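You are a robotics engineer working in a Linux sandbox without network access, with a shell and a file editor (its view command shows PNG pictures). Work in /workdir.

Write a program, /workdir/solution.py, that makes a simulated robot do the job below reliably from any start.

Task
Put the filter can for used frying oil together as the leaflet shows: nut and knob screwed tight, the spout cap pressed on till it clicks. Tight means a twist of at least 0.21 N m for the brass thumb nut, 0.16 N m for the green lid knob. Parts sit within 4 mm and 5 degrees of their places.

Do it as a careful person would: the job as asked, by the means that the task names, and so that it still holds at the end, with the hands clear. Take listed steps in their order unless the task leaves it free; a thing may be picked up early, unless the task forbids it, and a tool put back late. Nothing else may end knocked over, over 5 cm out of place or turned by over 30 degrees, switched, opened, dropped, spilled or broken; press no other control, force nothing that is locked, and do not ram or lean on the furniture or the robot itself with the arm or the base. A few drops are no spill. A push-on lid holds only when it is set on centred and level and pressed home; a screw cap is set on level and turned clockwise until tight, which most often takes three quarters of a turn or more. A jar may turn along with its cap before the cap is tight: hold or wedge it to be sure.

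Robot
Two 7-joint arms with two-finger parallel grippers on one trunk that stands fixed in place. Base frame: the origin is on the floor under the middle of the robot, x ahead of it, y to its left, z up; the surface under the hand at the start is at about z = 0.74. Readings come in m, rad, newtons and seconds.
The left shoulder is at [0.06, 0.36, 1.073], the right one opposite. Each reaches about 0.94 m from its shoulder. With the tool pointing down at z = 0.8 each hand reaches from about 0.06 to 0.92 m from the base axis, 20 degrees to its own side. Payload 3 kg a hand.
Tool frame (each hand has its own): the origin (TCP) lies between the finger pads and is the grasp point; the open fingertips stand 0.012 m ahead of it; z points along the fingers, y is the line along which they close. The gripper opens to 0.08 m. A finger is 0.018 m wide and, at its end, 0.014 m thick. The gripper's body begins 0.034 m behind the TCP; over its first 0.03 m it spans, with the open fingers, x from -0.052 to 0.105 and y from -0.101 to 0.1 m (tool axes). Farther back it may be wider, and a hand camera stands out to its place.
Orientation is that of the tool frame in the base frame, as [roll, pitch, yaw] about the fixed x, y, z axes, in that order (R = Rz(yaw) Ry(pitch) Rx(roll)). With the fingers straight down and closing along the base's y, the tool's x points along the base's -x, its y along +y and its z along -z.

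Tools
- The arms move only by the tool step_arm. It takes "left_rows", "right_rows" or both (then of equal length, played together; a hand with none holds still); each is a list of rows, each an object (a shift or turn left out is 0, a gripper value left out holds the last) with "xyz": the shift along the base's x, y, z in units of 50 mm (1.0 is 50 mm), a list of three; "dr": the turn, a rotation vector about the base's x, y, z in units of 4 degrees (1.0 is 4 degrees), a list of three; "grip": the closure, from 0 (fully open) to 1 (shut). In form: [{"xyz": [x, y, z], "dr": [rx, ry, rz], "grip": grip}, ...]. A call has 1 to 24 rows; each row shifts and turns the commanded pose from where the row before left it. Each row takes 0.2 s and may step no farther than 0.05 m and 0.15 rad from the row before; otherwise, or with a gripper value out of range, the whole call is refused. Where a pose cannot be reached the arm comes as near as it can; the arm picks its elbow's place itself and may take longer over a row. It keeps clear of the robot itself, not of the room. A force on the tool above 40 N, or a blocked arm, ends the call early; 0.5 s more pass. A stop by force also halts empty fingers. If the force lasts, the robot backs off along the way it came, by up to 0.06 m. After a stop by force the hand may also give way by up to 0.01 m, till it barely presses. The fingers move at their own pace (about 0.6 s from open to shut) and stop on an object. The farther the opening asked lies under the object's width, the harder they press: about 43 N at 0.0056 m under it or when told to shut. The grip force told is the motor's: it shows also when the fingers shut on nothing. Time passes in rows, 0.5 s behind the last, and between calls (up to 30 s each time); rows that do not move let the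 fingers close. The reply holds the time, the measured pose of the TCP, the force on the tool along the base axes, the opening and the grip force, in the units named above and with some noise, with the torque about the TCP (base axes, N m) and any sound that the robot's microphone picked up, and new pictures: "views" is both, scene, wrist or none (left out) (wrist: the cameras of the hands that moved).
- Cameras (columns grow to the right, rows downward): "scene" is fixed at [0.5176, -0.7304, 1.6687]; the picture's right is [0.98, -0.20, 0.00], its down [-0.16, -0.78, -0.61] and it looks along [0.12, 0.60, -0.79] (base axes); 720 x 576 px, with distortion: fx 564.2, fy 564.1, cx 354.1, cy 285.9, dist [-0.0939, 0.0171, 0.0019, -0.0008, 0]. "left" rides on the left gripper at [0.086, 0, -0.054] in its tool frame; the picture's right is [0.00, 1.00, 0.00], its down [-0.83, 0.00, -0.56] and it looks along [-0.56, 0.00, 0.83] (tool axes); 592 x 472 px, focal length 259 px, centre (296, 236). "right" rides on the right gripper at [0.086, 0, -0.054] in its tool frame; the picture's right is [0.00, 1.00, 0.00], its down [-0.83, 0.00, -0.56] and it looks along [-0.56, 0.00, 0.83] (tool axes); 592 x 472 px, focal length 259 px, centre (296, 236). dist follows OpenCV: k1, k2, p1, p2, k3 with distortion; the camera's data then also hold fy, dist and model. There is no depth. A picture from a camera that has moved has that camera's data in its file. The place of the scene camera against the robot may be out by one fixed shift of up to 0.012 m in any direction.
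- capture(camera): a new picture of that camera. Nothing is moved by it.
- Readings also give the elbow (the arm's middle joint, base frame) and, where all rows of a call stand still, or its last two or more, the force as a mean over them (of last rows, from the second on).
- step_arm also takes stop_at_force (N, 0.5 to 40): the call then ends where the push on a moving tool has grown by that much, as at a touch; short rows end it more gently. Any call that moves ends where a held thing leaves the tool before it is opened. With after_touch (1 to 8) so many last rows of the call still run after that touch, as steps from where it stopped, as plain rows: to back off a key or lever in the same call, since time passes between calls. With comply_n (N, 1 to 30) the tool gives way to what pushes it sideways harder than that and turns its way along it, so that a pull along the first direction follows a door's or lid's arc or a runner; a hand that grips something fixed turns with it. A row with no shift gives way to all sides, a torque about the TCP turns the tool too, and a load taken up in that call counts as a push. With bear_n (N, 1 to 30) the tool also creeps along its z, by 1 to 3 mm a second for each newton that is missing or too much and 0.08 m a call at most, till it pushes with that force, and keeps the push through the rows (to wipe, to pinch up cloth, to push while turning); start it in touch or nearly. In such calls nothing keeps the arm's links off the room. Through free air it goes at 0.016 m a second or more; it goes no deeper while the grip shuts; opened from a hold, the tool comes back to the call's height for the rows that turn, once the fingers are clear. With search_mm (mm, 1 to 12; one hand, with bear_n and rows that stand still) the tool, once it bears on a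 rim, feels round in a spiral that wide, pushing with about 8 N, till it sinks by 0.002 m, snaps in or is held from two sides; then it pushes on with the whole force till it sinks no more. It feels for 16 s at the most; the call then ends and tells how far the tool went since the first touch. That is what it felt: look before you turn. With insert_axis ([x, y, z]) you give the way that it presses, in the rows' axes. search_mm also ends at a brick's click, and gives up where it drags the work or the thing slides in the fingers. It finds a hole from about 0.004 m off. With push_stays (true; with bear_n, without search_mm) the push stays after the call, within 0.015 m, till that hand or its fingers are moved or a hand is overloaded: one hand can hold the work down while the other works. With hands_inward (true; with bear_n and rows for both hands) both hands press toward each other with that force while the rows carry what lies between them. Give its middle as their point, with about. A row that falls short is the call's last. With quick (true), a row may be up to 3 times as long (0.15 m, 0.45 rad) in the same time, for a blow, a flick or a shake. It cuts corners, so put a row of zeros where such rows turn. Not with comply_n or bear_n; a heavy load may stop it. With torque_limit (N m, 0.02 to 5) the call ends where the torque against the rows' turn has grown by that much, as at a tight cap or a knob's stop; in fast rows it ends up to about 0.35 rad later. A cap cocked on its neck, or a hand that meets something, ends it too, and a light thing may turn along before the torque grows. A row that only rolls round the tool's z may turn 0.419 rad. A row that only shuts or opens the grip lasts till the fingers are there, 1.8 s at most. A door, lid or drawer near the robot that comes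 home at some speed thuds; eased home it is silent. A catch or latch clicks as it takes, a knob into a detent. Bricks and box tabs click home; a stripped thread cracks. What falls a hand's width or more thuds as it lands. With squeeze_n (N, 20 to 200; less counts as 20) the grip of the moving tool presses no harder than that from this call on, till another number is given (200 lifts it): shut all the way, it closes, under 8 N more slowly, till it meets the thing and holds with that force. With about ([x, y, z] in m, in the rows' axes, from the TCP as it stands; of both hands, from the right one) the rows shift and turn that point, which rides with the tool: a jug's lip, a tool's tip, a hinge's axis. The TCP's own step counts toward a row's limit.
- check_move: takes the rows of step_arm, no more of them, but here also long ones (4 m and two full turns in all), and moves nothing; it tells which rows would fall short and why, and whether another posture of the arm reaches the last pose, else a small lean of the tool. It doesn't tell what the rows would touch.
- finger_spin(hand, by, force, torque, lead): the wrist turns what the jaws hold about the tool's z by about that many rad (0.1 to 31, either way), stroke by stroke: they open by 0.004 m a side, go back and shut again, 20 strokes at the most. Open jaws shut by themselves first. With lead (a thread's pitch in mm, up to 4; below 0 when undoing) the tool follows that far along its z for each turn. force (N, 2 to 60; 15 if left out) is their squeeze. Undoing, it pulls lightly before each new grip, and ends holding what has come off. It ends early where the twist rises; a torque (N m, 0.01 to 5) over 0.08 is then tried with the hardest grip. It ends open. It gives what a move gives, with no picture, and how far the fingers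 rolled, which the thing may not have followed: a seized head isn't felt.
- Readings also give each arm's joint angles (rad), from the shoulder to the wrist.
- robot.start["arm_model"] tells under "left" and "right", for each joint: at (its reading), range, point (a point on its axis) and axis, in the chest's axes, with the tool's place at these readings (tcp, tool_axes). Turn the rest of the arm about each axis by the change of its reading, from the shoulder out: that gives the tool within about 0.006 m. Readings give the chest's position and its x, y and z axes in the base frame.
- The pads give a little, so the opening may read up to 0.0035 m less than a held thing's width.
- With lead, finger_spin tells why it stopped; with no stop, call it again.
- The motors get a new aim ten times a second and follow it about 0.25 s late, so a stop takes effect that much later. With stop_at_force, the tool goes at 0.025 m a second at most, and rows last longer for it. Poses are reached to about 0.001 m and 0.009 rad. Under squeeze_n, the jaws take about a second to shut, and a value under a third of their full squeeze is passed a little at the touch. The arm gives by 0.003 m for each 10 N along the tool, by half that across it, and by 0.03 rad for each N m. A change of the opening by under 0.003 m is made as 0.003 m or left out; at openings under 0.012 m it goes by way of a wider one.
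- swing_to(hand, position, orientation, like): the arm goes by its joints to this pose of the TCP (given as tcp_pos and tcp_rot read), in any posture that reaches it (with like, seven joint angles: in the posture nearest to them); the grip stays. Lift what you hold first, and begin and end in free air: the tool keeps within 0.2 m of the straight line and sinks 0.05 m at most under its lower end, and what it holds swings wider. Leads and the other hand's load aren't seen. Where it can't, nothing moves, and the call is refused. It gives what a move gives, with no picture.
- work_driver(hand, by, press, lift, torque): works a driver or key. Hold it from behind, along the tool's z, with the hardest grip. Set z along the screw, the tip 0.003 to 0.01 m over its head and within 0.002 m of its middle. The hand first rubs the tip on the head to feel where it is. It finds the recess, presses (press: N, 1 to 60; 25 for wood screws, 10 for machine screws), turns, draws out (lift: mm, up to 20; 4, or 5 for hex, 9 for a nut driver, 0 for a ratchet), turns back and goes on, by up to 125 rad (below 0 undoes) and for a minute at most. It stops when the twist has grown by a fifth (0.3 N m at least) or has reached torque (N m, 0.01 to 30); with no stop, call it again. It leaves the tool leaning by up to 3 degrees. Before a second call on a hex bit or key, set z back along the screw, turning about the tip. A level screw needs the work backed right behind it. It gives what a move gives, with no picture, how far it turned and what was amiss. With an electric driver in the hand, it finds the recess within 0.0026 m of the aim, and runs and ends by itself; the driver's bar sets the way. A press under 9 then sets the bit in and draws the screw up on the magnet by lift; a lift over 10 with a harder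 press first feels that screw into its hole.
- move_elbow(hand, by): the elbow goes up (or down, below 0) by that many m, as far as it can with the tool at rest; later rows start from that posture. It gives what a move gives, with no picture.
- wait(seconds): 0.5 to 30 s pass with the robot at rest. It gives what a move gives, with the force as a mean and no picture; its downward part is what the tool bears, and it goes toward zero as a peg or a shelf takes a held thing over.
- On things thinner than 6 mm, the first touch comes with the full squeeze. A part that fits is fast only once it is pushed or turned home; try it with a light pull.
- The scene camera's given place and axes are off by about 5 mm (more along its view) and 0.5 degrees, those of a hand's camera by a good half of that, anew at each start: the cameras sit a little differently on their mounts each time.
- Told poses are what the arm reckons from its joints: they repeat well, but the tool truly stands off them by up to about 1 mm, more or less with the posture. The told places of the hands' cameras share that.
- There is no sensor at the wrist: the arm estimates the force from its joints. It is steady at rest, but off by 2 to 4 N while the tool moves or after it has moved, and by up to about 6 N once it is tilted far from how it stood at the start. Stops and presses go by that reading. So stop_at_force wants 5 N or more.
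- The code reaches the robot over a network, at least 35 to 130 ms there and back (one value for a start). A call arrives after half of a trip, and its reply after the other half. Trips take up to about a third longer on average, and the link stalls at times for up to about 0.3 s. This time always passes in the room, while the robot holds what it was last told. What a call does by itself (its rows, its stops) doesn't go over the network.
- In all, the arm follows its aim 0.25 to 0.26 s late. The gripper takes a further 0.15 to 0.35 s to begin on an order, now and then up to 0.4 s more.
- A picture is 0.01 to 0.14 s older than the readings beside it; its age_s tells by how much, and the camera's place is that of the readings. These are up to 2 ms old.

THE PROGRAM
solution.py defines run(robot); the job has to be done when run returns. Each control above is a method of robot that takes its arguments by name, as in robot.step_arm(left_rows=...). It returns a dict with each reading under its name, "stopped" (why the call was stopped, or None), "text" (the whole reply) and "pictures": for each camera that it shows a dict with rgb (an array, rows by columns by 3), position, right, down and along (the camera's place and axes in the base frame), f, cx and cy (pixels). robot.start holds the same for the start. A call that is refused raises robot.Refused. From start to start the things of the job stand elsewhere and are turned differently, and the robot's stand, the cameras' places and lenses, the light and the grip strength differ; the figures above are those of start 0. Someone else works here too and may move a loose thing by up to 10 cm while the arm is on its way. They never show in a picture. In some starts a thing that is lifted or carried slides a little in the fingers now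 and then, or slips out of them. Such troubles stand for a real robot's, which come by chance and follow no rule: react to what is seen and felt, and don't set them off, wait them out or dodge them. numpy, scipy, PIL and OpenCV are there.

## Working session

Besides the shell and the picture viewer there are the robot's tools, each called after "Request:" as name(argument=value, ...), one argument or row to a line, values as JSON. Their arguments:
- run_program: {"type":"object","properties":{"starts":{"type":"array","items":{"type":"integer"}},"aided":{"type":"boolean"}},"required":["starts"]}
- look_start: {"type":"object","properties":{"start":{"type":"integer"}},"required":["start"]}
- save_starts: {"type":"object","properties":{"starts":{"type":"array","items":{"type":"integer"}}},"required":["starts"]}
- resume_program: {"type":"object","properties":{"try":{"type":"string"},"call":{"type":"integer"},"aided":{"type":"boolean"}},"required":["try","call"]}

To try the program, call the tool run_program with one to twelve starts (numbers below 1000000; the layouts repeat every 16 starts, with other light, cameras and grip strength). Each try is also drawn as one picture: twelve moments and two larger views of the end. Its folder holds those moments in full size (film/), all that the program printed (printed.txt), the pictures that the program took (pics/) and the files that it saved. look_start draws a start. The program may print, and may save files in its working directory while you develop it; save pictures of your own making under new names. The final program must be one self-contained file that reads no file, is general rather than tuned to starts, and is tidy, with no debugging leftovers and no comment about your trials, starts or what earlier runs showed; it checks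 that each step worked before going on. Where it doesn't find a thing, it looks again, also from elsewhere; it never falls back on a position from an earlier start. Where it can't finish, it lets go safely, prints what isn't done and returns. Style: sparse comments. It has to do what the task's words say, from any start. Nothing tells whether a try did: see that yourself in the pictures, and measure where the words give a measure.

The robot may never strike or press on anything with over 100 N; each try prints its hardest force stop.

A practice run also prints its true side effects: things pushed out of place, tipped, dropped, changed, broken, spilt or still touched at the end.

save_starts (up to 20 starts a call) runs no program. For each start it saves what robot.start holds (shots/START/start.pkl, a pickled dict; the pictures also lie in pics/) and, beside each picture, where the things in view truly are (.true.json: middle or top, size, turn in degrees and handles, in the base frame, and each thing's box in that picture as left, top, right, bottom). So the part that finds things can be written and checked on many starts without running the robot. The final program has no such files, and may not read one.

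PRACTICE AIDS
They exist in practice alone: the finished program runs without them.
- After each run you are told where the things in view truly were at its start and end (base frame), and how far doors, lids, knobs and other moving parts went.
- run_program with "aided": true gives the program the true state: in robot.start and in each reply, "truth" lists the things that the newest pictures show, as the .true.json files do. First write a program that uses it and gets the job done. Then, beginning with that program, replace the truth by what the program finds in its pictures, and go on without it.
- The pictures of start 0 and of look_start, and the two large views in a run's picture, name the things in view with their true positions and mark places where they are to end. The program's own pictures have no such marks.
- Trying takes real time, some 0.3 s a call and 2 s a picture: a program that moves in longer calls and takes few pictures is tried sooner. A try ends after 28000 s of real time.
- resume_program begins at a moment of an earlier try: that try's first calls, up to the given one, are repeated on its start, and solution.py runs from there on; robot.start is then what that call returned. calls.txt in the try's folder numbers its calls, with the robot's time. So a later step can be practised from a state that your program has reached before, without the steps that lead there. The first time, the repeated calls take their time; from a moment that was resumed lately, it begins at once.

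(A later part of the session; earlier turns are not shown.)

```bash
cd /workdir && cat src/i_job.py
```

```text
MATES = {BOWL: CAN, CARTRIDGE: BOWL, NUT: BOWL, SIEVE: BOWL, LID: SIEVE, KNOB: LID, CAP: SPOUT}
# Where each hand looks from, first and while something is missing: x, y, turn inward, tip back and opening.
STATIONS = [[(0.56, 0.22, 0, 14, 0.08), (0.7, 0.24, 0, 14, 0.04), (0.53, 0.36, 0, 30, 0.06)],
            [(0.76, 0.17, 90, 14, 0.08), (0.55, 0.2, 90, 14, 0.08)],
            [(0.42, 0.05, 0, 14, 0.08), (0.62, 0.03, 0, 14, 0.08), (0.66, 0.38, 0, 14, 0.08)]]


def downward(R):
    """The way in which a held part slides between the pads, in the tool's frame."""
    return unit(R[2] * [-1, 0, -1])


def held_pose(part, hold, view):
    """The score and the pose, in the tool's frame, that the hand's camera makes of the held part."""
    view = copy(view)
    view.load = None
    p, R = view.tool
    give, lean = (2 * MM, (3 if grip_for(part, hold).reach else 0.5) * MM, 2 * MM), (0.04, 0.15, 0.04)
    found = []
    for turn, sink in product(vec(0, -8, 8) * DEG, vec(0, 4, 8, 12, 16) * MM):
        guess = hold.out_of(sink * downward(R), rot(turn * Y)).out_of(p, R)
        pose = fit(part, guess, [view], give=give, lean=lean, axes=R, reaches=(8, 6, 4, 3, 2, 2))
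        found.append((quality(part, pose, [view]) - 0.1 * bool(turn or sink), pose.into(p, R)))
    return max(found, key=lambda f: f[0])


class Job:
    def __init__(self, robot):
        readings = dict(robot.start)
        self.arms = {name: Arm(robot, name, readings) for name in SIDE}
        self.scene, self.calibrated = Scene(), False
        self.fastened, self.sightings, self.misses = set(), {}, 0

    def planner(self, part=None, arm=None):
        """A planner that keeps clear of all but the part and, for one arm, of the other hand."""
        clouds = [self.scene.cloud(part)]
        if arm:
            other = self.arms[OTHER[arm.name]]
            clouds.append(other.p + box_points(hand_boxes(other.opening), 5) @ other.R.T)
        return Planner(self.scene, np.vstack(clouds))

    # Getting about

    def over_can(self, arm, R):
        """The height of the tool at which the hand and its load just clear the can."""
        return self.scene.height() + 0.01 - (box_points(hand_boxes(arm.opening, arm.load)) @ R[2]).min()

    def travel(self, arm, p, R, within=3 * MM):
        """Goes up, across and down, as high as it takes to pass over everything."""
        boxes, levels = hand_boxes(arm.opening, arm.load), np.arange(max(arm.p[2], p[2]), 1.25, 0.015)
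        # The robot keeps its hands apart by itself if no way is well clear of the other one.
        for planner, level in product((self.planner(arm=arm), self.planner()), levels):
            stops = [(arm.p, arm.R), (flat(arm.p) + level * UP, arm.R), (flat(p) + level * UP, R)]
            if planner.tightness(arm.name, boxes, way(arm.name, stops[1], stops[2], 0.025), 0.01) < np.inf:
                break
        else:
            raise Trouble(f"the {arm.name} hand has no clear way")
        # Below the can's top the hand feels its way down, since things may have been moved.
        stops.append((flat(p) + np.clip(self.over_can(arm, R), p[2], level) * UP, R))
        stride = 0.025 if arm.load else 0.04
        poses = [pose for a, b in zip(stops, stops[1:]) for pose in way(arm.name, a, b, stride)]
        # Near the wall the elbow is raised on the way, before it can swing out.
        piece = 6 if self.scene.wall - p[1] < 0.3 else len(poses)
        for k in range(0, len(poses) - 1, piece):
            arm.follow(poses[k:k + piece + 1])
            arm.raise_elbow()
        if arm.p[2] > p[2] + 5 * MM and arm.feel(p - arm.p, 5 * MM, 9):
            arm.shift(0.04 * UP)
            raise Lost(f"something is in the {arm.name} hand's way")
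        arm.move(p, R, within)

    def park(self, arm):
        R = rot(-SIDE[arm.name] * 80 * DEG * UP) @ DOWN
        p = vec(0.62, 0.4 * SIDE[arm.name], self.over_can(arm, R) + 0.02 if arm.load else 1.15)
        if norm(arm.p - p) > 0.02:
            self.travel(arm, p, R, 0.02)

    def use(self, name):
        self.park(self.arms[OTHER[name]])
        return self.arms[name]

    # Looking

    def survey(self, views):
        """Looks over the whole table for the can and the loose parts, from more places if need be."""
        scene = self.scene
        self.sightings.clear()
        for stations in STATIONS:
            for name in [name for name in SIDE if not self.arms[name].load]:
                arm = self.use(name)
                for x, y, yaw, tip, opening in stations:
                    R = rot(-SIDE[name] * yaw * DEG * UP) @ rot(tip * DEG * Y) @ DOWN
                    self.travel(arm, vec(x, y * SIDE[name], 1.1), R, 0.02)
                    arm.grip(opening)
                    views.append(arm.look())
            if stations is STATIONS[1] and CAN in scene.poses:
                views += self.look_at(arm, scene.top(), scene.poses[scene.top()], 0.1)
            if not self.calibrated:
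                for arm in self.arms.values():
                    arm.camera.calibrate([view for view in views if view.camera is arm.camera])
                boards = [find_board(views, colour) for colour in ("purple board", "green board")]
                scene.boards, scene.leaflet = [b for b in boards if b is not None], find_leaflet(views)
                scene.front, scene.right, scene.wall = find_table(views)
                self.calibrated = True
            score = self.identify(views) or self.identify_unseated(views)
            if score > LIKE_ENOUGH + 0.07:
                return
        if not score and self.holder():
            self.put_down(self.use(self.holder().name))
        if not score or self.missing():
            raise Lost(f"the {'part' if score else 'can'} is not to be seen")

    def missing(self):
        return self.scene.due() not in [None, *self.scene.poses] and not self.holder()

    def identify_unseated(self, views):
        """Looks whether the can's top part has left its seat; if so, the job goes back to that part."""
        scene = self.scene
        fitted, poses = scene.fitted, scene.poses
        if scene.top() is not CAN:
            scene.fitted = fitted[:fitted.index(scene.top())]
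            score = self.identify(views)
            if score > LIKE_ENOUGH:
                return score
        scene.fitted, scene.poses = fitted, poses
        return 0

    def identify(self, views):
        """Finds the can and the loose parts; returns how sure the part that is due is, or 0 without the can."""
        scene, held = self.scene, self.holder() and self.holder().load.part
        top, wanted = scene.top(), scene.due()
        loose = [part for part in sorted(STEPS, key=lambda part: -part.radius)
                 if part not in scene.fitted and part not in self.fastened and part is not held]
        known, scene.poses, scores = scene.poses, {}, {}

        def find(part, least):
            if part not in scene.poses:
                scores[part], pose = scene.locate(part, views, known.get(part), part is wanted)
                scene.poses.update({part: pose} if scores[part] > least else {})

        for least, part in product((SURE, LIKE_ENOUGH), [top] + [part for part in loose if not part.small]):
            find(part, least)
        can = scene.poses.get(top)
        # The part whose turn it is may have come to rest on the can and hide its top.
        if not can and wanted in scene.poses and scene.rides(wanted):
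            can = scene.poses[wanted] if scene.poses[wanted].tilt() < 4 * DEG else known.get(top)
        if not can:
            scene.poses = known
            return 0
        self.note_can(can.foot, views)
        scene.poses.update({part: scene.seat(part) for part in self.fastened})
        for part in sorted((part for part in loose if part.small), key=lambda part: part is wanted):
            find(part, LIKE_ENOUGH)
        # What is out of sight is still kept clear of, and looked for first, where it was.
        scene.poses.update({part: known[part] for part in loose if part in known and part not in scene.poses})
        return max(scores[wanted], 0.01) if wanted in loose else 1

    def note_can(self, middle, views):
        scene = self.scene
        covers = [(part, Pose(flat(middle) + (TABLE + part.seat) * UP, UP)) for part in scene.fitted if not part.small]
        scene.spout = find_spout(flat(middle) + TABLE * UP, views, covers, scene.spout)
        scene.put_can(middle)

    def look_at(self, arm, part, pose, slant=0.55):
        """Two close pictures of the part from different sides."""
        planner, views = self.planner(arm=arm), []
        over_can = norm(flat(pose.foot - self.scene.seat(CAN).foot)) < 0.12 and pose.foot[2] > TABLE + 0.05
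        lowest = self.scene.height() + 0.02 if over_can or part is CAN else TABLE + 0.06
        for _ in range(2):
            vantage = planner.vantage(arm, part, pose, [view.eye for view in views], lowest, slant)
            if vantage is None:
                raise Trouble(f"the {arm.name} hand cannot get a look at the {part.name}")
            self.travel(arm, *vantage)
            views.append(arm.look())
        return views

    def check_seen(self, part, pose, views):
        others = self.scene.others(part)
        for view in views:
            found = support(part, pose, [view], others)
            if len(found) > 12 and found.mean() < 0.33:
                raise Lost(f"the {part.name} is not where it was", views[-1:])

    def measure_loose(self, part, views, anew):
        """Fits a part that lies about, where it was or, if anew, wherever and however it shows best."""
        scene, others = self.scene, self.scene.others(part)
        guess = scene.poses.pop(part)
        if anew:
            score, guess = scene.locate(part, views, guess)
            if score < LIKE_ENOUGH:
                raise Lost(f"the {part.name} is not where it was", views[-1:])
        pose = levelled(part, fit(part, guess, views, others, give=(0.005, 0.005, 0.003)), views, scene.ground, others)
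        self.check_seen(part, pose, views)
        scene.poses[part] = pose
        return pose

    def measure_level(self, part, guess, views):
        """Fits a part of the can that stands level at a known height."""
        others, rise = self.scene.others(part), (0.1 if part is SPOUT else 0.7) * MM
        pose = shift_to_fit(part, guess, views, others, 0.01)
        pose = fit(part, pose, views, others, give=(0.005, 0.005, rise), lean=(0.005,) * 3)
        self.check_seen(part, pose, views)
        return pose

    def measure_top(self, views):
        scene, top = self.scene, self.scene.top()
        scene.put_can(shift_to_fit(top, scene.poses[top], views, (), 0.01).foot)
        pose = self.measure_level(top, scene.poses[top], views)
        scene.put_can(pose.foot)
        return pose

    def measure_can(self, views):
        """Follows small shifts and turns of the can."""
        self.note_can(self.measure_top(views).foot, views)

    def measure_spout(self, views):
        scene = self.scene
        axis, others = scene.seat(CAN).foot, scene.others(SPOUT)
        guesses = [shift_to_fit(SPOUT, scene.seat(SPOUT).out_of(axis - turn @ axis, turn), views, others, 0.008)
                   for turn in rot(vec(0, -6, 6, -12, 12)[:, None] * DEG * UP)]
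        pose = self.measure_level(SPOUT, max(guesses, key=lambda guess: quality(SPOUT, guess, views, others)), views)
        scene.spout = unit(flat(pose.foot - axis))
        return pose

    def measure_mate(self, part, views):
        """Where the part is to go, by what it goes onto."""
        pose = self.measure_spout(views) if part is CAP else self.measure_top(views)
        return Pose(flat(pose.at(part.seat + GRIPS[part].meet - MATES[part].seat)) + (TABLE + part.seat) * UP, UP)

    def check_load(self, arm, view):
        """Follows the held part if it has slid in the fingers; returns whether the picture bears the hold out."""
        part, hold, seen = arm.load
        score, now = held_pose(part, seen, view)
        if score < 0.25:
            return False
        # One picture tells little of a small part's distance, so only its shift across the line of sight counts.
        across, down = unit(np.cross(Y, part.middle(seen) - LENS)), downward(arm.R)
        slid, share = (part.middle(now) - part.middle(seen)) @ across, down @ across
        if not part.small:
            arm.load = view.load = Load(part, now, now)
        elif abs(slid) > 1.3 * MM and abs(share) > 0.3:
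            axis = swing(seen.axis, now.axis) @ hold.axis if between(seen.axis, now.axis) > 9 * DEG else hold.axis
            middle = part.middle(hold) + slid / share * down
            arm.load = view.load = Load(part, Pose(middle - axis * part.height / 2, axis), now)
        return True

    # Taking up and putting down

    def holder(self):
        return next((arm for arm in self.arms.values() if arm.load), None)

    def placed(self, part):
        """Whether the part need not be taken up again; the cap must have clicked for that."""
        return self.scene.in_place(part) and (part is not CAP or part in self.fastened)

    def hand_for(self, part):
        """The hand that is to take the part or, if there is none, the one on its side."""
        plan = self.planner(part).take(part)
        return self.use(plan.name if plan else "left" if self.scene.poses[part].foot[1] > 0 else "right")

    def plan(self, part):
        plan = self.planner(part).take(part)
        if not plan:
            self.make_room(part)
            raise Lost(f"the can had to be moved for the {part.name}")
        return plan

    def close_in(self, arm, p, R, name):
        """Brings the open fingers round the thing from just behind it, feeling for anything in the way."""
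        arm.move(p - 0.03 * R[:, 2], R)
        if arm.feel(p - arm.p, 3 * MM) and norm(arm.p - p) > 2 * MM:
            arm.shift(-HOVER * R[:, 2])
            raise Lost(f"the fingers met something on their way to the {name}")
        arm.move(p, R)

    def clasp(self, arm, width, wide, name):
        arm.grip(0)
        if not max(0.6 * MM, width - 2.5 * MM) < arm.opening < width + 2.5 * MM:
            arm.grip(wide)
            arm.shift(-HOVER * arm.R[:, 2])
            raise Lost(f"the grip on the {name} is wrong")

    def take_handle(self, arm, shift):
        """Grips the can's handle so that the can may then slide by shift."""
        aim = self.planner().slide(shift, [arm.name])
        if aim is None:
            raise Trouble("the can's handle is out of reach")
        _, p, R = aim
        arm.grip(HANDLE_WIDE)
        self.travel(arm, p - HOVER * R[:, 2], R)
        self.close_in(arm, p, R, "handle")
        self.clasp(arm, HANDLE_WIDTH, HANDLE_WIDE, "handle")

    def leave_handle(self, arm):
        arm.grip(HANDLE_WIDE)
        arm.shift(-HOVER * arm.R[:, 2])

    def make_room(self, part):
        """Slides the can by its handle to the nearest place at which the part can be taken and put in."""
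< truncated lines 300-307 >
...take_handle(arm, shift)
        start = arm.p
        arm.feel(shift, 5 * MM, 18)
        scene.shift_can(arm.p - start)
        self.leave_handle(arm)

    def pick(self, part):
        scene = self.scene
        if part is CAP:
            arm = self.use("left" if scene.spout[1] > 0 else "right")
            arm.grip(0.08)
            views = self.look_at(arm, SPOUT, scene.seat(SPOUT))
            self.measure_can(views)
            self.measure_spout(views)
        arm = self.hand_for(part)
        arm.grip(0.08)
        views = self.look_at(arm, part, scene.poses[part])
        pose = self.measure_loose(part, views, anew=True)
        if self.placed(part) or scene.cocked(part):
            return
        _, name, hold, R = self.plan(part)
        arm, grip = self.use(name), grip_for(part, hold)
        p, R = tool_pose(hold, pose, R)
        self.travel(arm, p - HOVER * R[:, 2], R)
        arm.grip(grip.wide)
        pose = self.measure_loose(part, views + [arm.look()], anew=False)
        self.close_in(arm, *tool_pose(hold, pose, R), part.name)
        self.clasp(arm, grip.width, grip.wide, part.name)
        taken = pinched(part, scene.poses.pop(part).into(arm.p, arm.R))
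        hold = Pose(vec(taken.foot[0], pinched(part, hold).foot[1], taken.foot[2]), taken.axis)
        arm.load, self.misses = Load(part, hold, held_pose(part, hold, arm.look())[1]), 0
        arm.shift(0.035 * UP, 6 * MM)
        if not self.check_load(arm, arm.look()) or norm(part.middle(arm.load.hold) - part.middle(hold)) > 4.5 * MM:
            scene.poses[part] = pose
            self.set_down(arm)
            raise Trouble(f"the {part.name} slides in the fingers")

    def put_down(self, arm):
        """Leaves the held part between the arms, upright or as nearly so as the hand can turn it."""
        scene, (part, hold, _) = self.scene, arm.load
        planner = self.planner(part, arm)
        aim = (planner.put_down(arm.name, part, hold, planner.good_spots(part))[1]
               or planner.put_down(arm.name, part, hold, scene.free_spots(part))[1])
        if aim is None:
            raise Trouble(f"there is no room to put the {part.name} down")
        p, R = aim
        self.travel(arm, p + 0.03 * UP, R)
        spot = flat(part.middle(hold.out_of(p, R)))
        scene.poses[part] = Pose(spot + scene.ground(spot[None])[0] * UP, UP)
        self.set_down(arm)

    def set_down(self, arm):
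        part, hold, _ = arm.load
        arm.feel(-0.04 * UP, 2 * MM)
        arm.shift(0.5 * MM * UP)
        arm.grip(grip_for(part, hold).wide)
        arm.shift(-(HOVER if part.small else 2 * HOVER) * arm.R[:, 2])

    # Putting in

    def put_in(self, arm):
        """Sets the held part into its place; returns False if it is not held right for that."""
        scene, part = self.scene, arm.load.part
        grip, mate = GRIPS[part], MATES[part]
        R = self.planner(part).put_in(arm.name, part, arm.load.hold)[1]
        if R is None or self.misses > 1:
            return False
        views = [view for view in self.sightings.get(mate, []) if view.camera is arm.camera]
        if self.misses:
            views = self.look_at(arm, mate, scene.seat(mate))
            self.measure_mate(part, views)
        above = max(grip.meet + 0.025, (scene.height() + 0.014 - scene.seat(part).foot[2]) * (part is not CAP))
        self.travel(arm, *tool_pose(arm.load.hold, Pose(scene.seat(part).at(above), UP), R))
        if part is not CAP:
            return self.let_in(arm, views, above)
        # The other hand holds the can by its handle, so that it does not tip under the push on its spout.
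        # That may shift the can a little, so earlier pictures no longer count.
        other = self.arms[OTHER[arm.name]]
        self.take_handle(other, 0 * UP)
        try:
            return self.let_in(arm, [], above)
        finally:
            self.leave_handle(other)

    def let_in(self, arm, views, above):
        """Brings the held part from above its place into it; returns False if it has shifted too far for that."""
        scene, part = self.scene, arm.load.part
        grip = GRIPS[part]
        views.append(arm.look())
        if not self.check_load(arm, views[-1]) or abs(lean_of(arm.load.hold)) > grip.lean + 2 * DEG:
            return False
        seat = self.measure_mate(part, views)
        arm.sounds.clear()
        self.lower(arm, seat, above)
        if part in THREADS:
            scene.poses[part] = Pose(seat.at(grip.rest), UP)
            self.screw(arm, part)
            return True
        if part is CAP:
            self.press_home(arm)
        elif part is not CARTRIDGE:
            arm.shift(MM * UP)
        arm.grip(grip.wide)
        scene.poses[part] = seat
        arm.shift(0.04 * UP)
        return True

    def lower(self, arm, seat, above):
        """Lowers the held part onto its place, feeling for anything in the way."""
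        part, hold, _ = arm.load
        grip = GRIPS[part]

        def aim(height):
            return tool_pose(hold, Pose(seat.at(height), UP), arm.R)

        def height():
            return hold.out_of(arm.p, arm.R).foot[2] - seat.foot[2]

        # The hand cannot follow the cartridge to the bowl's floor: it is let go on the post.
        lands = part is not CARTRIDGE
        arm.move(*aim(above))
        touched = arm.feel(aim(grip.meet + 4 * MM)[0] - arm.p, 4 * MM)
        if not touched:
            arm.move(*aim(grip.meet + 4 * MM), within=0.25 * MM)
            touched = arm.feel((grip.rest - 8 * MM * lands - height()) * UP)
        short = height() > grip.rest + min(4 * MM, 0.55 * (grip.meet - grip.rest))
        if (short or lands and not touched) and not (part in THREADS and self.has_caught(arm)):
            arm.shift((above - height()) * UP)
            self.misses += 1
            raise Trouble(f"the {part.name} {'stops short of' if short else 'does not meet'} its place")

    def push_down(self, part):
        """Pushes on the high side of a cocked part with the shut fingers, down and a little inward."""
        scene, pose = self.scene, self.scene.poses[part]
        high = -unit(flat(pose.axis))
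        spot = pose.at(part.height) + (part.radius - 4 * MM) * frame(pose.axis, high)[:, 1] + 0.012 * UP
        course, depth = -UP - 0.3 * high, spot[2] - 0.014 - scene.seat(part).at(part.height)[2]
        options = [(strain(name, spot, R), name, R) for name, R in product(SIDE, rot(SPINS[:, None] * UP) @ DOWN)]
        _, name, R = min(options, key=lambda o: o[0])
        arm = self.use(name)
        arm.grip(0)
        self.travel(arm, spot - 0.015 * course, R, MM)
        arm.feel((depth + 0.015) * course, force=8)
        arm.shift(0.04 * UP)
        scene.poses[part] = scene.seat(part)
        return arm

    def has_caught(self, arm):
        """Lifts the held thumb screw a little; if what it goes onto comes along, lowers it again."""
        mate = MATES[arm.load.part]
        pose, start = self.scene.poses[mate], arm.p
        arm.shift(9 * MM * UP, 2 * MM)
        view = arm.look()
        lifted = max(quality(mate, Pose(pose.at(rise), UP), [view]) for rise in vec(4, 6, 8, 10) * MM)
        if lifted < quality(mate, pose, [view]):
            return False
        arm.feel(start - arm.p - 4 * MM * UP)
        return True

    def grip_screw(self, arm, part, middle, height, yaw):
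        """Takes hold of a thumb screw on its thread, from just above."""
        p, R = flat(middle) + (TABLE + part.seat + THREADS[part].held + height) * UP, rot(yaw * UP) @ DOWN
        arm.move(p + 4 * MM * UP, R, 2 * MM, 0.04)
        arm.raise_elbow()
        arm.move(p, R, 0.9 * MM)
        self.clasp(arm, GRIPS[part].width, GRIPS[part].wide, part.name)

    def reach_screw(self, part):
        """Brings an open hand round a thumb screw that is on its thread."""
        _, name, hold, R = self.plan(part)
        arm = self.use(name)
        p, R = tool_pose(hold, Pose(self.scene.poses[part].foot, UP), R)
        arm.grip(GRIPS[part].wide)
        self.travel(arm, p + HOVER * UP, R)
        self.close_in(arm, p + 4 * MM * UP, R, part.name)
        return arm

    def stroke(self, arm, part, count, angle, press, twist):
        """Turns the held thumb screw, pressing so that what is under it stays put; returns whether it felt tight."""
        arm.load = None
        stopped = arm.step([row()] * 3 + [row(turn=-angle * UP)] * count, torque_limit=twist, bear_n=press)
        # A hand that has slid down onto the bowl's rim feels a twist that is not the thread's.
        felt = "torque" in (stopped or "") and arm.p[2] > TABLE + part.seat + THREADS[part].held - 3.5 * MM
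        arm.grip(GRIPS[part].wide)
        arm.shift(0.012 * UP)
        return felt

    def screw(self, arm, part):
        """Runs the part down its thread, then tightens it in short strokes until it has twice felt tight."""
        thread, foot = THREADS[part], self.scene.poses[part].foot
        straight = bearing(foot - shoulder(arm.name)) + SIDE[arm.name] * ROLL_MIDDLE
        left, tight = 2 * np.pi * (foot[2] - TABLE - part.seat) / thread.lead, 0
        for _ in range(16):
            if left < 1:
                break
            if not arm.load:
                self.grip_screw(arm, part, foot, left * thread.lead / (2 * np.pi), straight + 2.2)
            room = ROLL_SPAN + SIDE[arm.name] * (arm.read("joint angles")[6] - ROLL_MIDDLE) - 0.1
            start = bearing(arm.R[:, 0])
            self.stroke(arm, part, int(np.clip(min(room, left) / (12 * DEG), 1, 21)), 12 * DEG, 8, thread.twist)
            left -= wrap(start - bearing(arm.R[:, 0]) - 2) + 2
        for k in range(16):
            # Every other stroke starts crosswise, which brings the part back to the middle.
            self.grip_screw(arm, part, foot, 0, straight + (0.63 if k % 2 else 2.2))
            overdue = np.clip(k - 3, 0, 5)
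            tight += self.stroke(arm, part, 10, 9 * DEG, 16 + 0.4 * overdue, thread.twist - 0.01 * overdue)
            if tight == 2:
                break
        arm.shift(0.04 * UP)
        self.scene.poses[part] = self.scene.seat(part)
        if tight < 2:
            raise Lost(f"the {part.name} does not get tight")
        self.fastened.add(part)

    def press_home(self, arm):
        """Pushes the cap down in small steps until it clicks."""
        start = arm.read("contact_force")[2]
        for _ in range(14):
            clicked = any("snap" in sound or "click" in sound for sound in arm.sounds)
            arm.step([row(-1.2 * MM * UP), row(), row()])
            if clicked:
                return self.fastened.add(CAP)
            if arm.read("contact_force")[2] - start > 30 and not arm.sounds:
                break
        arm.shift(0.04 * UP, 4 * MM)
        self.misses += 1
        raise Trouble("the cap does not click")

    def check_fitted(self, arm, part):
        """Looks whether the part sits level and at its height."""
        scene = self.scene
        views = self.look_at(arm, part, scene.poses[part])
        if part.small and part is not CAP:
            self.measure_can(views)
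        others = scene.others(part)
        pose = shift_to_fit(part, scene.poses[part], views, others, 0.008)
        pose = fit(part, pose, views, others, give=(0.005,) * 3, lean=(0.02 if part.small else 0.1,) * 3)
        self.check_seen(part, pose, views)
        scene.poses[part] = pose
        if not scene.in_place(part):
            # What has clicked or is tight must not be pulled at: it is looked for again instead.
            raise (Lost if part in self.fastened else Trouble)(f"the {part.name} does not sit right")
        if pose.foot[2] > TABLE + part.seat + 2.5 * MM:
            self.fastened.discard(part)
            raise Trouble(f"the {part.name} is not down yet")
        scene.fitted.append(part)
        scene.put_can(scene.poses[scene.top()].foot)
        self.sightings[scene.top()] = views

    def fit_part(self, part):
        scene, arm = self.scene, None
        for _ in range(14):
            if self.holder():
                arm = self.use(self.holder().name)
                if arm.load.part is not part or not self.put_in(arm):
                    self.put_down(arm)
            elif not self.placed(part):
                arm = self.push_down(part) if scene.cocked(part) else self.pick(part)
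            elif part in THREADS and part not in self.fastened:
                arm = self.reach_screw(part)
                self.screw(arm, part)
            else:
                return self.check_fitted(self.use(arm.name) if arm else self.hand_for(part), part)
        raise Trouble(f"the {part.name} is not in its place yet")

    def centre_lid(self):
        """Looks whether the play of the parts has left the lid off the can's axis, and draws it back by its knob."""
        scene, part = self.scene, KNOB
        for _ in range(4):
            arm = self.hand_for(part)
            arm.grip(0.08)
            views = self.look_at(arm, CAN, scene.poses[CAN], 0.9)
            lid = self.measure_level(LID, scene.poses[LID], views)
            scene.put_can(lid.foot)
            can = self.measure_level(CAN, scene.poses[CAN], views)
            off = flat(lid.foot - can.foot)
            if norm(off) < 1.8 * MM:
                return
            arm = self.reach_screw(part)
            yaw = min(bearing(off) + vec(1, -1) * np.pi / 2, key=lambda a: strain(arm.name, arm.p, rot(a * UP) @ DOWN))
            self.grip_screw(arm, part, can.foot, 0, yaw)
            arm.grip(GRIPS[part].wide)
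            arm.shift(0.04 * UP)
            scene.put_can(can.foot)
        raise Trouble("the lid does not stay in the middle")

    def work(self):
        """Tries each step a few times, looking anew when something is lost; returns whether all of them worked."""
        scene, tries, last = self.scene, Counter(), None
        while tries[scene.due()] < 12:
            tries[scene.due()] += 1
            try:
                if isinstance(last, Lost) or self.missing():
                    self.survey(getattr(last, "views", []))
                if not scene.due():
                    self.centre_lid()
                    return True
                self.fit_part(scene.due())
                last = None
            except Trouble as trouble:
                print(f"{(scene.due() or LID).name}: {trouble}")
                last = trouble
        return False

    def withdraw(self):
        for arm in sorted(self.arms.values(), key=lambda arm: not arm.load):
            try:
                if arm.load:
                    self.put_down(self.use(arm.name))
                self.park(arm)
            except Trouble as trouble:
                print(f"{arm.name} hand: {trouble}")


def run(robot):
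    job = Job(robot)
    done = job.work()
    job.withdraw()
    left = [part.name for part in STEPS if part not in job.scene.fitted] or ["centring the lid"]
    print("The can is put together." if done else "Not done: " + ", ".join(left))
```

```bash
cd /workdir && sed -n 295,315p src/i_job.py && cat src/h_plan.py
```

```text
        arm.grip(HANDLE_WIDE)
        arm.shift(-HOVER * arm.R[:, 2])

    def make_room(self, part):
        """Slides the can by its handle to the nearest place at which the part can be taken and put in."""
        scene, planner = self.scene, self.planner()
        shift = planner.freeing_shift(part)
        if shift is None:
            raise Lost(f"neither hand can take the {part.name}")
        arm = self.use(planner.slide(shift)[0])
        arm.grip(0.08)
        self.measure_can(self.look_at(arm, scene.top(), scene.poses[scene.top()]))
        self.take_handle(arm, shift)
        start = arm.p
        arm.feel(shift, 5 * MM, 18)
        scene.shift_can(arm.p - start)
        self.leave_handle(arm)

    def pick(self, part):
        scene = self.scene
        if part is CAP:
# How a part is handled. Lengths in m from the part's axis and underside.
#   reach, tips: where the fingertips go; roll: the hand's outward lean along a sloping wall.
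#   width: the opening on the part; wide: the opening to come and go with.
#   lean: the most that the hand may lean, about its closing line, when the part is put in.
#   meet, rest: how far above its seat the part first meets the can, and is let go.
Grip = namedtuple("Grip", "reach tips roll width wide lean meet rest")
GRIPS, UNDERSIDE_GRIPS = (
    {part: Grip(*vec(*values) * [MM, MM, DEG, MM, MM, DEG, MM, MM]) for part, values in table.items()} for table in (
        {BOWL: (65.3, 59.5, 0, 2, 30, 12, 30, 0),
         CARTRIDGE: (0, 20.5, 0, 56.7, 67, 3, 41, 13.5),
         NUT: (0, 6.5, 0, 29.5, 44, 3, 12, 8),
         SIEVE: (57.7, 8.8, 13, 4.5, 30, 6, 24, 18),
         LID: (0, 18.5, 0, 25, 42, 26, 8, 0),
         KNOB: (0, 13.5, 0, 30.7, 46, 3, 12, 3),
         CAP: (0, 3, 0, 21, 36, 31, 13, 1)},
        {BOWL: (0, 12, 0, 67, 80, 0, 0, 0),
         LID: (54.8, 4.8, 0, 2, 16, 0, 0, 0)}))
# How far, in degrees, the hand may lean off a large part's axis on its top and on its underside.
MOST_LEAN = {(BOWL, False): 41, (BOWL, True): 56, (SIEVE, False): 1, (LID, False): 41, (LID, True): 41}
STEEPEST = 68 * DEG
BANDS = {CARTRIDGE: 14 * MM, NUT: 11.5 * MM, KNOB: 21 * MM, CAP: 10 * MM}
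# A thumb screw: the height at which it is held, the lead of its thread, and the twist to feel,
# which leaves room for the error of the arm's reading.
Thread = namedtuple("Thread", "held lead twist")
THREADS = {NUT: Thread(19 * MM, 1.25 * MM, 0.35), KNOB: Thread(25 * MM, 0.95 * MM, 0.3)}
HANDLE_WIDTH, HANDLE_WIDE = 0.0145, 0.044
HOVER, DETOUR_COST = 0.05, 10
SLIDES = [vec(x, y, 0) * MM for x in range(-210, 130, 35) for y in range(-90, 100, 30) if x or y]
SPINS = np.arange(24) * 15 * DEG
X, Y = np.eye(3)[:2]
CORNERS = box_points(BODY_BOXES)

Plan = namedtuple("Plan", "cost name hold R")


def lean_of(hold):
    return np.arctan2(hold.axis[0], -hold.axis[2])


def grip_for(part, hold):
    return UNDERSIDE_GRIPS[part] if part in UNDERSIDE_GRIPS and hold.axis[2] > 0 else GRIPS[part]


def pinched(part, hold):
    """The hold once the fingers have shut, which turns the part until it lies flat against their pads."""
    slope = np.sign(hold.foot[1]) * np.tan(grip_for(part, hold).roll) * Y
    return hold.out_of(0 * UP, swing(hold.axis, unit(unit(hold.axis * [1, 0, 1]) + slope)))


def holds(part, pose):
    """The poses in the tool's frame in which the part can be taken as it rests, each with a cost."""
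    for lean in np.arange(-180, 180, 5) * DEG:
        R, below = rot(lean * Y) @ DOWN, abs(lean) > np.pi / 2
        cost = 3 * abs(lean) if stands(pose) else 6 * abs(lean) + 8 * max(0, abs(lean) - STEEPEST)
        if abs(abs(lean) - pose.tilt()) > STEEPEST:
            continue
        if part.small and (not stands(pose) or abs(lean) > 36 * DEG):
            for back, along in product(vec(0, 3.5, 7) * MM, vec(0, 4, 8) * MM):
                toward_hand = (back + max(0, part.radius - 0.022)) * -R[:, 2] + along * np.sign(np.cos(lean)) * UP
                hold = Pose(0 * UP, UP).into(BANDS[part] * UP + toward_hand, R)
                yield cost + (back / 0.006) ** 2 + (along / 0.004) ** 2 + 3 * stands(pose), hold
        elif min(abs(lean), np.pi - abs(lean)) < MOST_LEAN.get((part, below), -1 if below else 36) * DEG:
            grip = (UNDERSIDE_GRIPS if below else GRIPS)[part]
            height = grip.tips + (10.5 * np.cos(lean) + 9 * abs(np.sin(lean)) * np.sign(np.cos(lean))) * MM
            # A rim that is far off may be taken aslant.
            slants = vec(0, 10, 20, 30) * DEG if grip.reach and stands(pose) else [0]
            for side, slant in product((1, -1) if grip.reach else (1,), slants):
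                turn = rot(-side * (grip.roll + slant) * X) @ R
                hold = Pose(0 * UP, UP).into(vec(0, side * grip.reach, height), turn)
                yield cost + 12 * bool(slant) + 10 * slant, hold


def grasps(part, pose):
    return [(cost, (name, hold)) for cost, hold in holds(part, pose) for name in SIDE]


def frame(axis, across):
    y = unit(across - (across @ axis) * axis)
    return np.c_[np.cross(y, axis), y, axis]


def tool_poses(hold, pose):
    """Poses of the tool, all round the part's axis, that have the held part at that pose."""
    across = unit(np.cross(UP, pose.axis)) if norm(pose.axis[:2]) > 0.01 else Y
    there, held = frame(pose.axis, across), frame(hold.axis, Y)
    turns = [there @ rot(spin * UP) @ held.T for spin in SPINS]
    return [(pose.foot - R @ hold.foot, R) for R in turns]


def tool_pose(hold, pose, near):
    """The pose of the tool, turned least from near, that has the held part at that pose."""
    R = swing(near @ hold.axis, pose.axis) @ near
    return pose.foot - R @ hold.foot, R


def cheapest(options, extra):
    """The (cost, option) that is cheapest once extra(option), which is never negative, is added."""
    best = (np.inf, None)
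    for cost, option in sorted(options, key=lambda o: o[0]):
        if cost >= best[0]:
            break
        best = min(best, (cost + extra(option), option), key=lambda b: b[0])
    return best


class Planner:
    """Chooses hands and their poses by reach and room."""

    def __init__(self, scene, cloud):
        self.scene, self.cloud = scene, cloud

    def tightness(self, name, boxes, poses, least, ample=0.012):
        cost = 0
        for p, R in poses:
            gap = self.scene.gap(self.cloud, name, boxes, p, R)
            if gap < least:
                return np.inf
            cost = max(cost, 2 * max(0, 1 - gap / ample) ** 2)
        return cost

    def reach(self, name, part, hold, pose, least=2.5 * MM, bias=lambda p, R: 0):
        """The cost and the turn of the tool with which that hand best has the part at that pose."""
        boxes = hand_boxes(grip_for(part, hold).wide, shut=grip_for(part, hold).width)
        options = [(strain(name, p, R) + strain(name, p - HOVER * R[:, 2], R) + bias(p, R), (p, R))
                   for p, R in tool_poses(hold, pose)
                   if -R[2, 2] > np.cos(STEEPEST) and p[2] + (CORNERS @ R[2]).min() > TABLE]
        cost, best = cheapest(options, lambda o: self.tightness(
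            name, boxes, [(o[0] - back * o[1][:, 2], o[1]) for back in (0, 0.02, HOVER)], least))
        return cost, best and best[1]

    def put_in(self, name, part, hold):
        """The cost and the turn of the tool for putting the held part into its place."""
        if abs(lean_of(hold)) > GRIPS[part].lean:
            return np.inf, None
        # The cap's hand comes from the spout's side with its camera low, which leaves room for the other hand.
        if part is CAP and (SIDE[name] * self.scene.spout[1] < 0 or lean_of(hold) > 0):
            return np.inf, None
        pose = Pose(self.scene.seat(part).at(GRIPS[part].rest + 8 * MM * (part is SIEVE)), UP)
        # A part that is screwed on starts with the wrist wound back.
        return self.reach(name, part, hold, pose, 0.1 * MM,
                          lambda p, R: 2 * (part in THREADS) * (1 - SIDE[name] * posture(name, p, R).roll / ROLL_SPAN))

    def put_down(self, name, part, hold, spots):
        """The cost and the tool's pose for leaving the held part at one of the spots, as upright as may be."""
        lean, boxes, best = lean_of(hold), hand_boxes(grip_for(part, hold).wide), (np.inf, None)
        least = max(0, abs(lean) - STEEPEST)
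        for tip in np.arange(least, min(abs(lean), 112 * DEG if part.small else 82 * DEG) + 0.01, 5 * DEG):
            level = swing(DOWN @ rot(np.sign(lean) * tip * Y) @ hold.axis, UP) @ DOWN
            pose = hold.out_of(0 * UP, level)
            offset = -flat(part.middle(pose)) - part.lowest(pose) * UP
            if 8 * (tip - least) < best[0] and offset[2] + (CORNERS @ level[2]).min() > 0:
                options = [(cost + 8 * (tip - least) + strain(name, p, R) + strain(name, p + 0.1 * UP, R), (p, R))
                           for (cost, spot), turn in product(spots, rot(SPINS[::2, None] * UP))
                           for p, R in [(spot + turn @ offset, turn @ level)]]
                best = min(best, cheapest(options, lambda o: self.tightness(
                    name, boxes, [(o[0] + 3 * MM * UP - back * o[1][:, 2], o[1]) for back in (0, HOVER)], 3 * MM)),
                    key=lambda b: b[0])
        return best

    def direct(self, part, pose, options):
        """The best way to take the part that lets the same hand put it in."""
        def total(option):
            name, hold = option
            cost = self.put_in(name, part, pinched(part, hold))[0]
            return cost if cost == np.inf else cost + self.reach(name, part, hold, pose)[0]

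        cost, best = cheapest(options, total)
        return best and Plan(cost, *best, self.reach(best[0], part, best[1], pose)[1])

    def detour(self, part, pose, options):
        """The best way to take the part so as to put it down again where it can be taken better."""
        spots = self.good_spots(part)

        def total(option):
            name, hold = option
            cost = self.reach(name, part, hold, pose)[0]
            return cost if cost == np.inf else cost + self.put_down(name, part, pinched(part, hold), spots)[0]

        cost, best = cheapest(options if spots else [], total)
        return best and Plan(cost + DETOUR_COST, *best, self.reach(best[0], part, best[1], pose)[1])

    def good_spots(self, part):
        """The free spots from which the part can go straight into its place."""
        return [(cost, spot) for cost, spot in self.scene.free_spots(part)
                if self.direct(part, Pose(spot, UP), grasps(part, Pose(spot, UP)))]

    def take(self, part, options=None):
        placed = self.scene.in_place(part)
        pose = Pose(self.scene.seat(part).at(GRIPS[part].rest), UP) if placed else self.scene.poses[part]
        options = options or grasps(part, pose)
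        plan = self.direct(part, pose, options)
        if placed or plan and plan.cost < DETOUR_COST:
            return plan
        return min(filter(None, (plan, self.detour(part, pose, options))), key=lambda p: p.cost, default=None)

    def freeing_shift(self, part):
        """The nearest shift of the can after which the part can be taken and put in; or None."""
        scene, pose = self.scene, self.scene.poses[part]
        bare = Planner(scene, scene.rest_cloud(part))
        usable = ((cost, (name, hold)) for cost, (name, hold) in sorted(grasps(part, pose), key=lambda o: o[0])
                  if scene.rides(part) or bare.reach(name, part, hold, pose)[0] < np.inf)
        options = list(islice(usable, 40))

        def helpful():
            for shift in sorted(SLIDES, key=norm):
                trial = copy(scene)
                trial.shift_can(shift)
                plan = self.slide(shift) and Planner(trial, trial.cloud(part)).take(part, options)
                if plan:
                    yield plan.cost + 20 * norm(shift), shift

        return cheapest(islice(helpful(), 6), lambda _: 0)[1] if options else None

    def slide(self, shift, names=SIDE):
        """The hand, and its pose on the can's handle, with which the can slides freely by shift; or None."""
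        scene, boxes = self.scene, hand_boxes(HANDLE_WIDE)
        steps = np.linspace(0, 1, int(norm(shift) / 0.01) + 2)[1:, None] * shift
        rest, can = cKDTree(scene.rest_cloud()), scene.can_cloud()
        room = [rest.query(can + step, distance_upper_bound=0.02)[0].min() for step in steps]
        if min(room) < min(0.008, rest.query(can)[0].min()):
            return None
        options = []
        for name, lean, half_turn in product(names, vec(30, 40, 50, 60) * DEG, (0, np.pi)):
            R = rot(lean * np.cross(scene.spout, UP)) @ rot((bearing(scene.spout) + half_turn) * UP) @ DOWN
            p = scene.seat(CAN).foot + (68 * UP - 82 * scene.spout) * MM - 0.025 * R[:, 2]
            poses = [(p - HOVER * R[:, 2], R), (p, R), (p + shift, R)]
            options.append((lean + sum(strain(name, *pose) for pose in poses), (name, p, R)))
        clear = Planner(scene, rest.data)

        def tight(option):
            name, p, R = option
            return (self.tightness(name, BODY_BOXES, [(p, R)], 3 * MM)
                    + clear.tightness(name, boxes, [(p + step, R) for step in [-HOVER * R[:, 2], *steps]], 5 * MM))

        return cheapest(options, tight)[1]

    def vantage(self, arm, part, pose, eyes, lowest, slant):
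        """A pose of the hand from which the part shows well, from another side than from the eyes."""
        middle, boxes = part.middle(pose), hand_boxes(arm.opening, arm.load)
        outward, corners = unit(flat(middle - shoulder(arm.name))), box_points(boxes)
        others = self.scene.others(part)
        options = []
        for yaw, lean, aim in product(SPINS[::2], vec(0, 15, 30, -25) * DEG, vec(34, 19, 4) * DEG):
            R = rot(lean * np.cross(outward, UP)) @ rot(yaw * UP) @ DOWN
            line = R @ vec(np.sin(aim), 0, -np.cos(aim))
            low = (corners - LENS) @ R[2]
            nearest = max(0.15 + 1.1 * part.radius, (lowest - middle[2] - low.min()) / line[2])
            for distance in (nearest, nearest + 0.06):
                p = middle + distance * line - R @ LENS
                cost = strain(arm.name, p, R) + 8 * distance + abs(lean) + 4 * (between(line, UP) - slant) ** 2
                cost += sum(3 * max(0, 1 - between(line, unit(eye - middle)) / 0.9) for eye in eyes)
                cost += 0.15 * norm(rotvec(R @ arm.R.T))
                cost += 0 if stands(pose) else 2 * (1 - abs(unit(flat(line)) @ pose.axis))
                options.append((cost, (p, R)))

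        def hidden(option):
            tight = self.tightness(arm.name, boxes, [option], 0.015, 0.03)
            if tight == np.inf:
                return tight
            sight = Sight(arm.camera, *option, arm.opening, arm.load)
            points = part.contour(pose, sight.eye, 0.012)[0]
            points = points[~part.hides(pose, points, sight.eye)]
            seen = sight.shows(points)
            for other, place in others:
                seen &= ~other.hides(place, points, sight.eye)
            return tight + 5 * (1 - seen.mean())

        return cheapest(options, hidden)[1]
```

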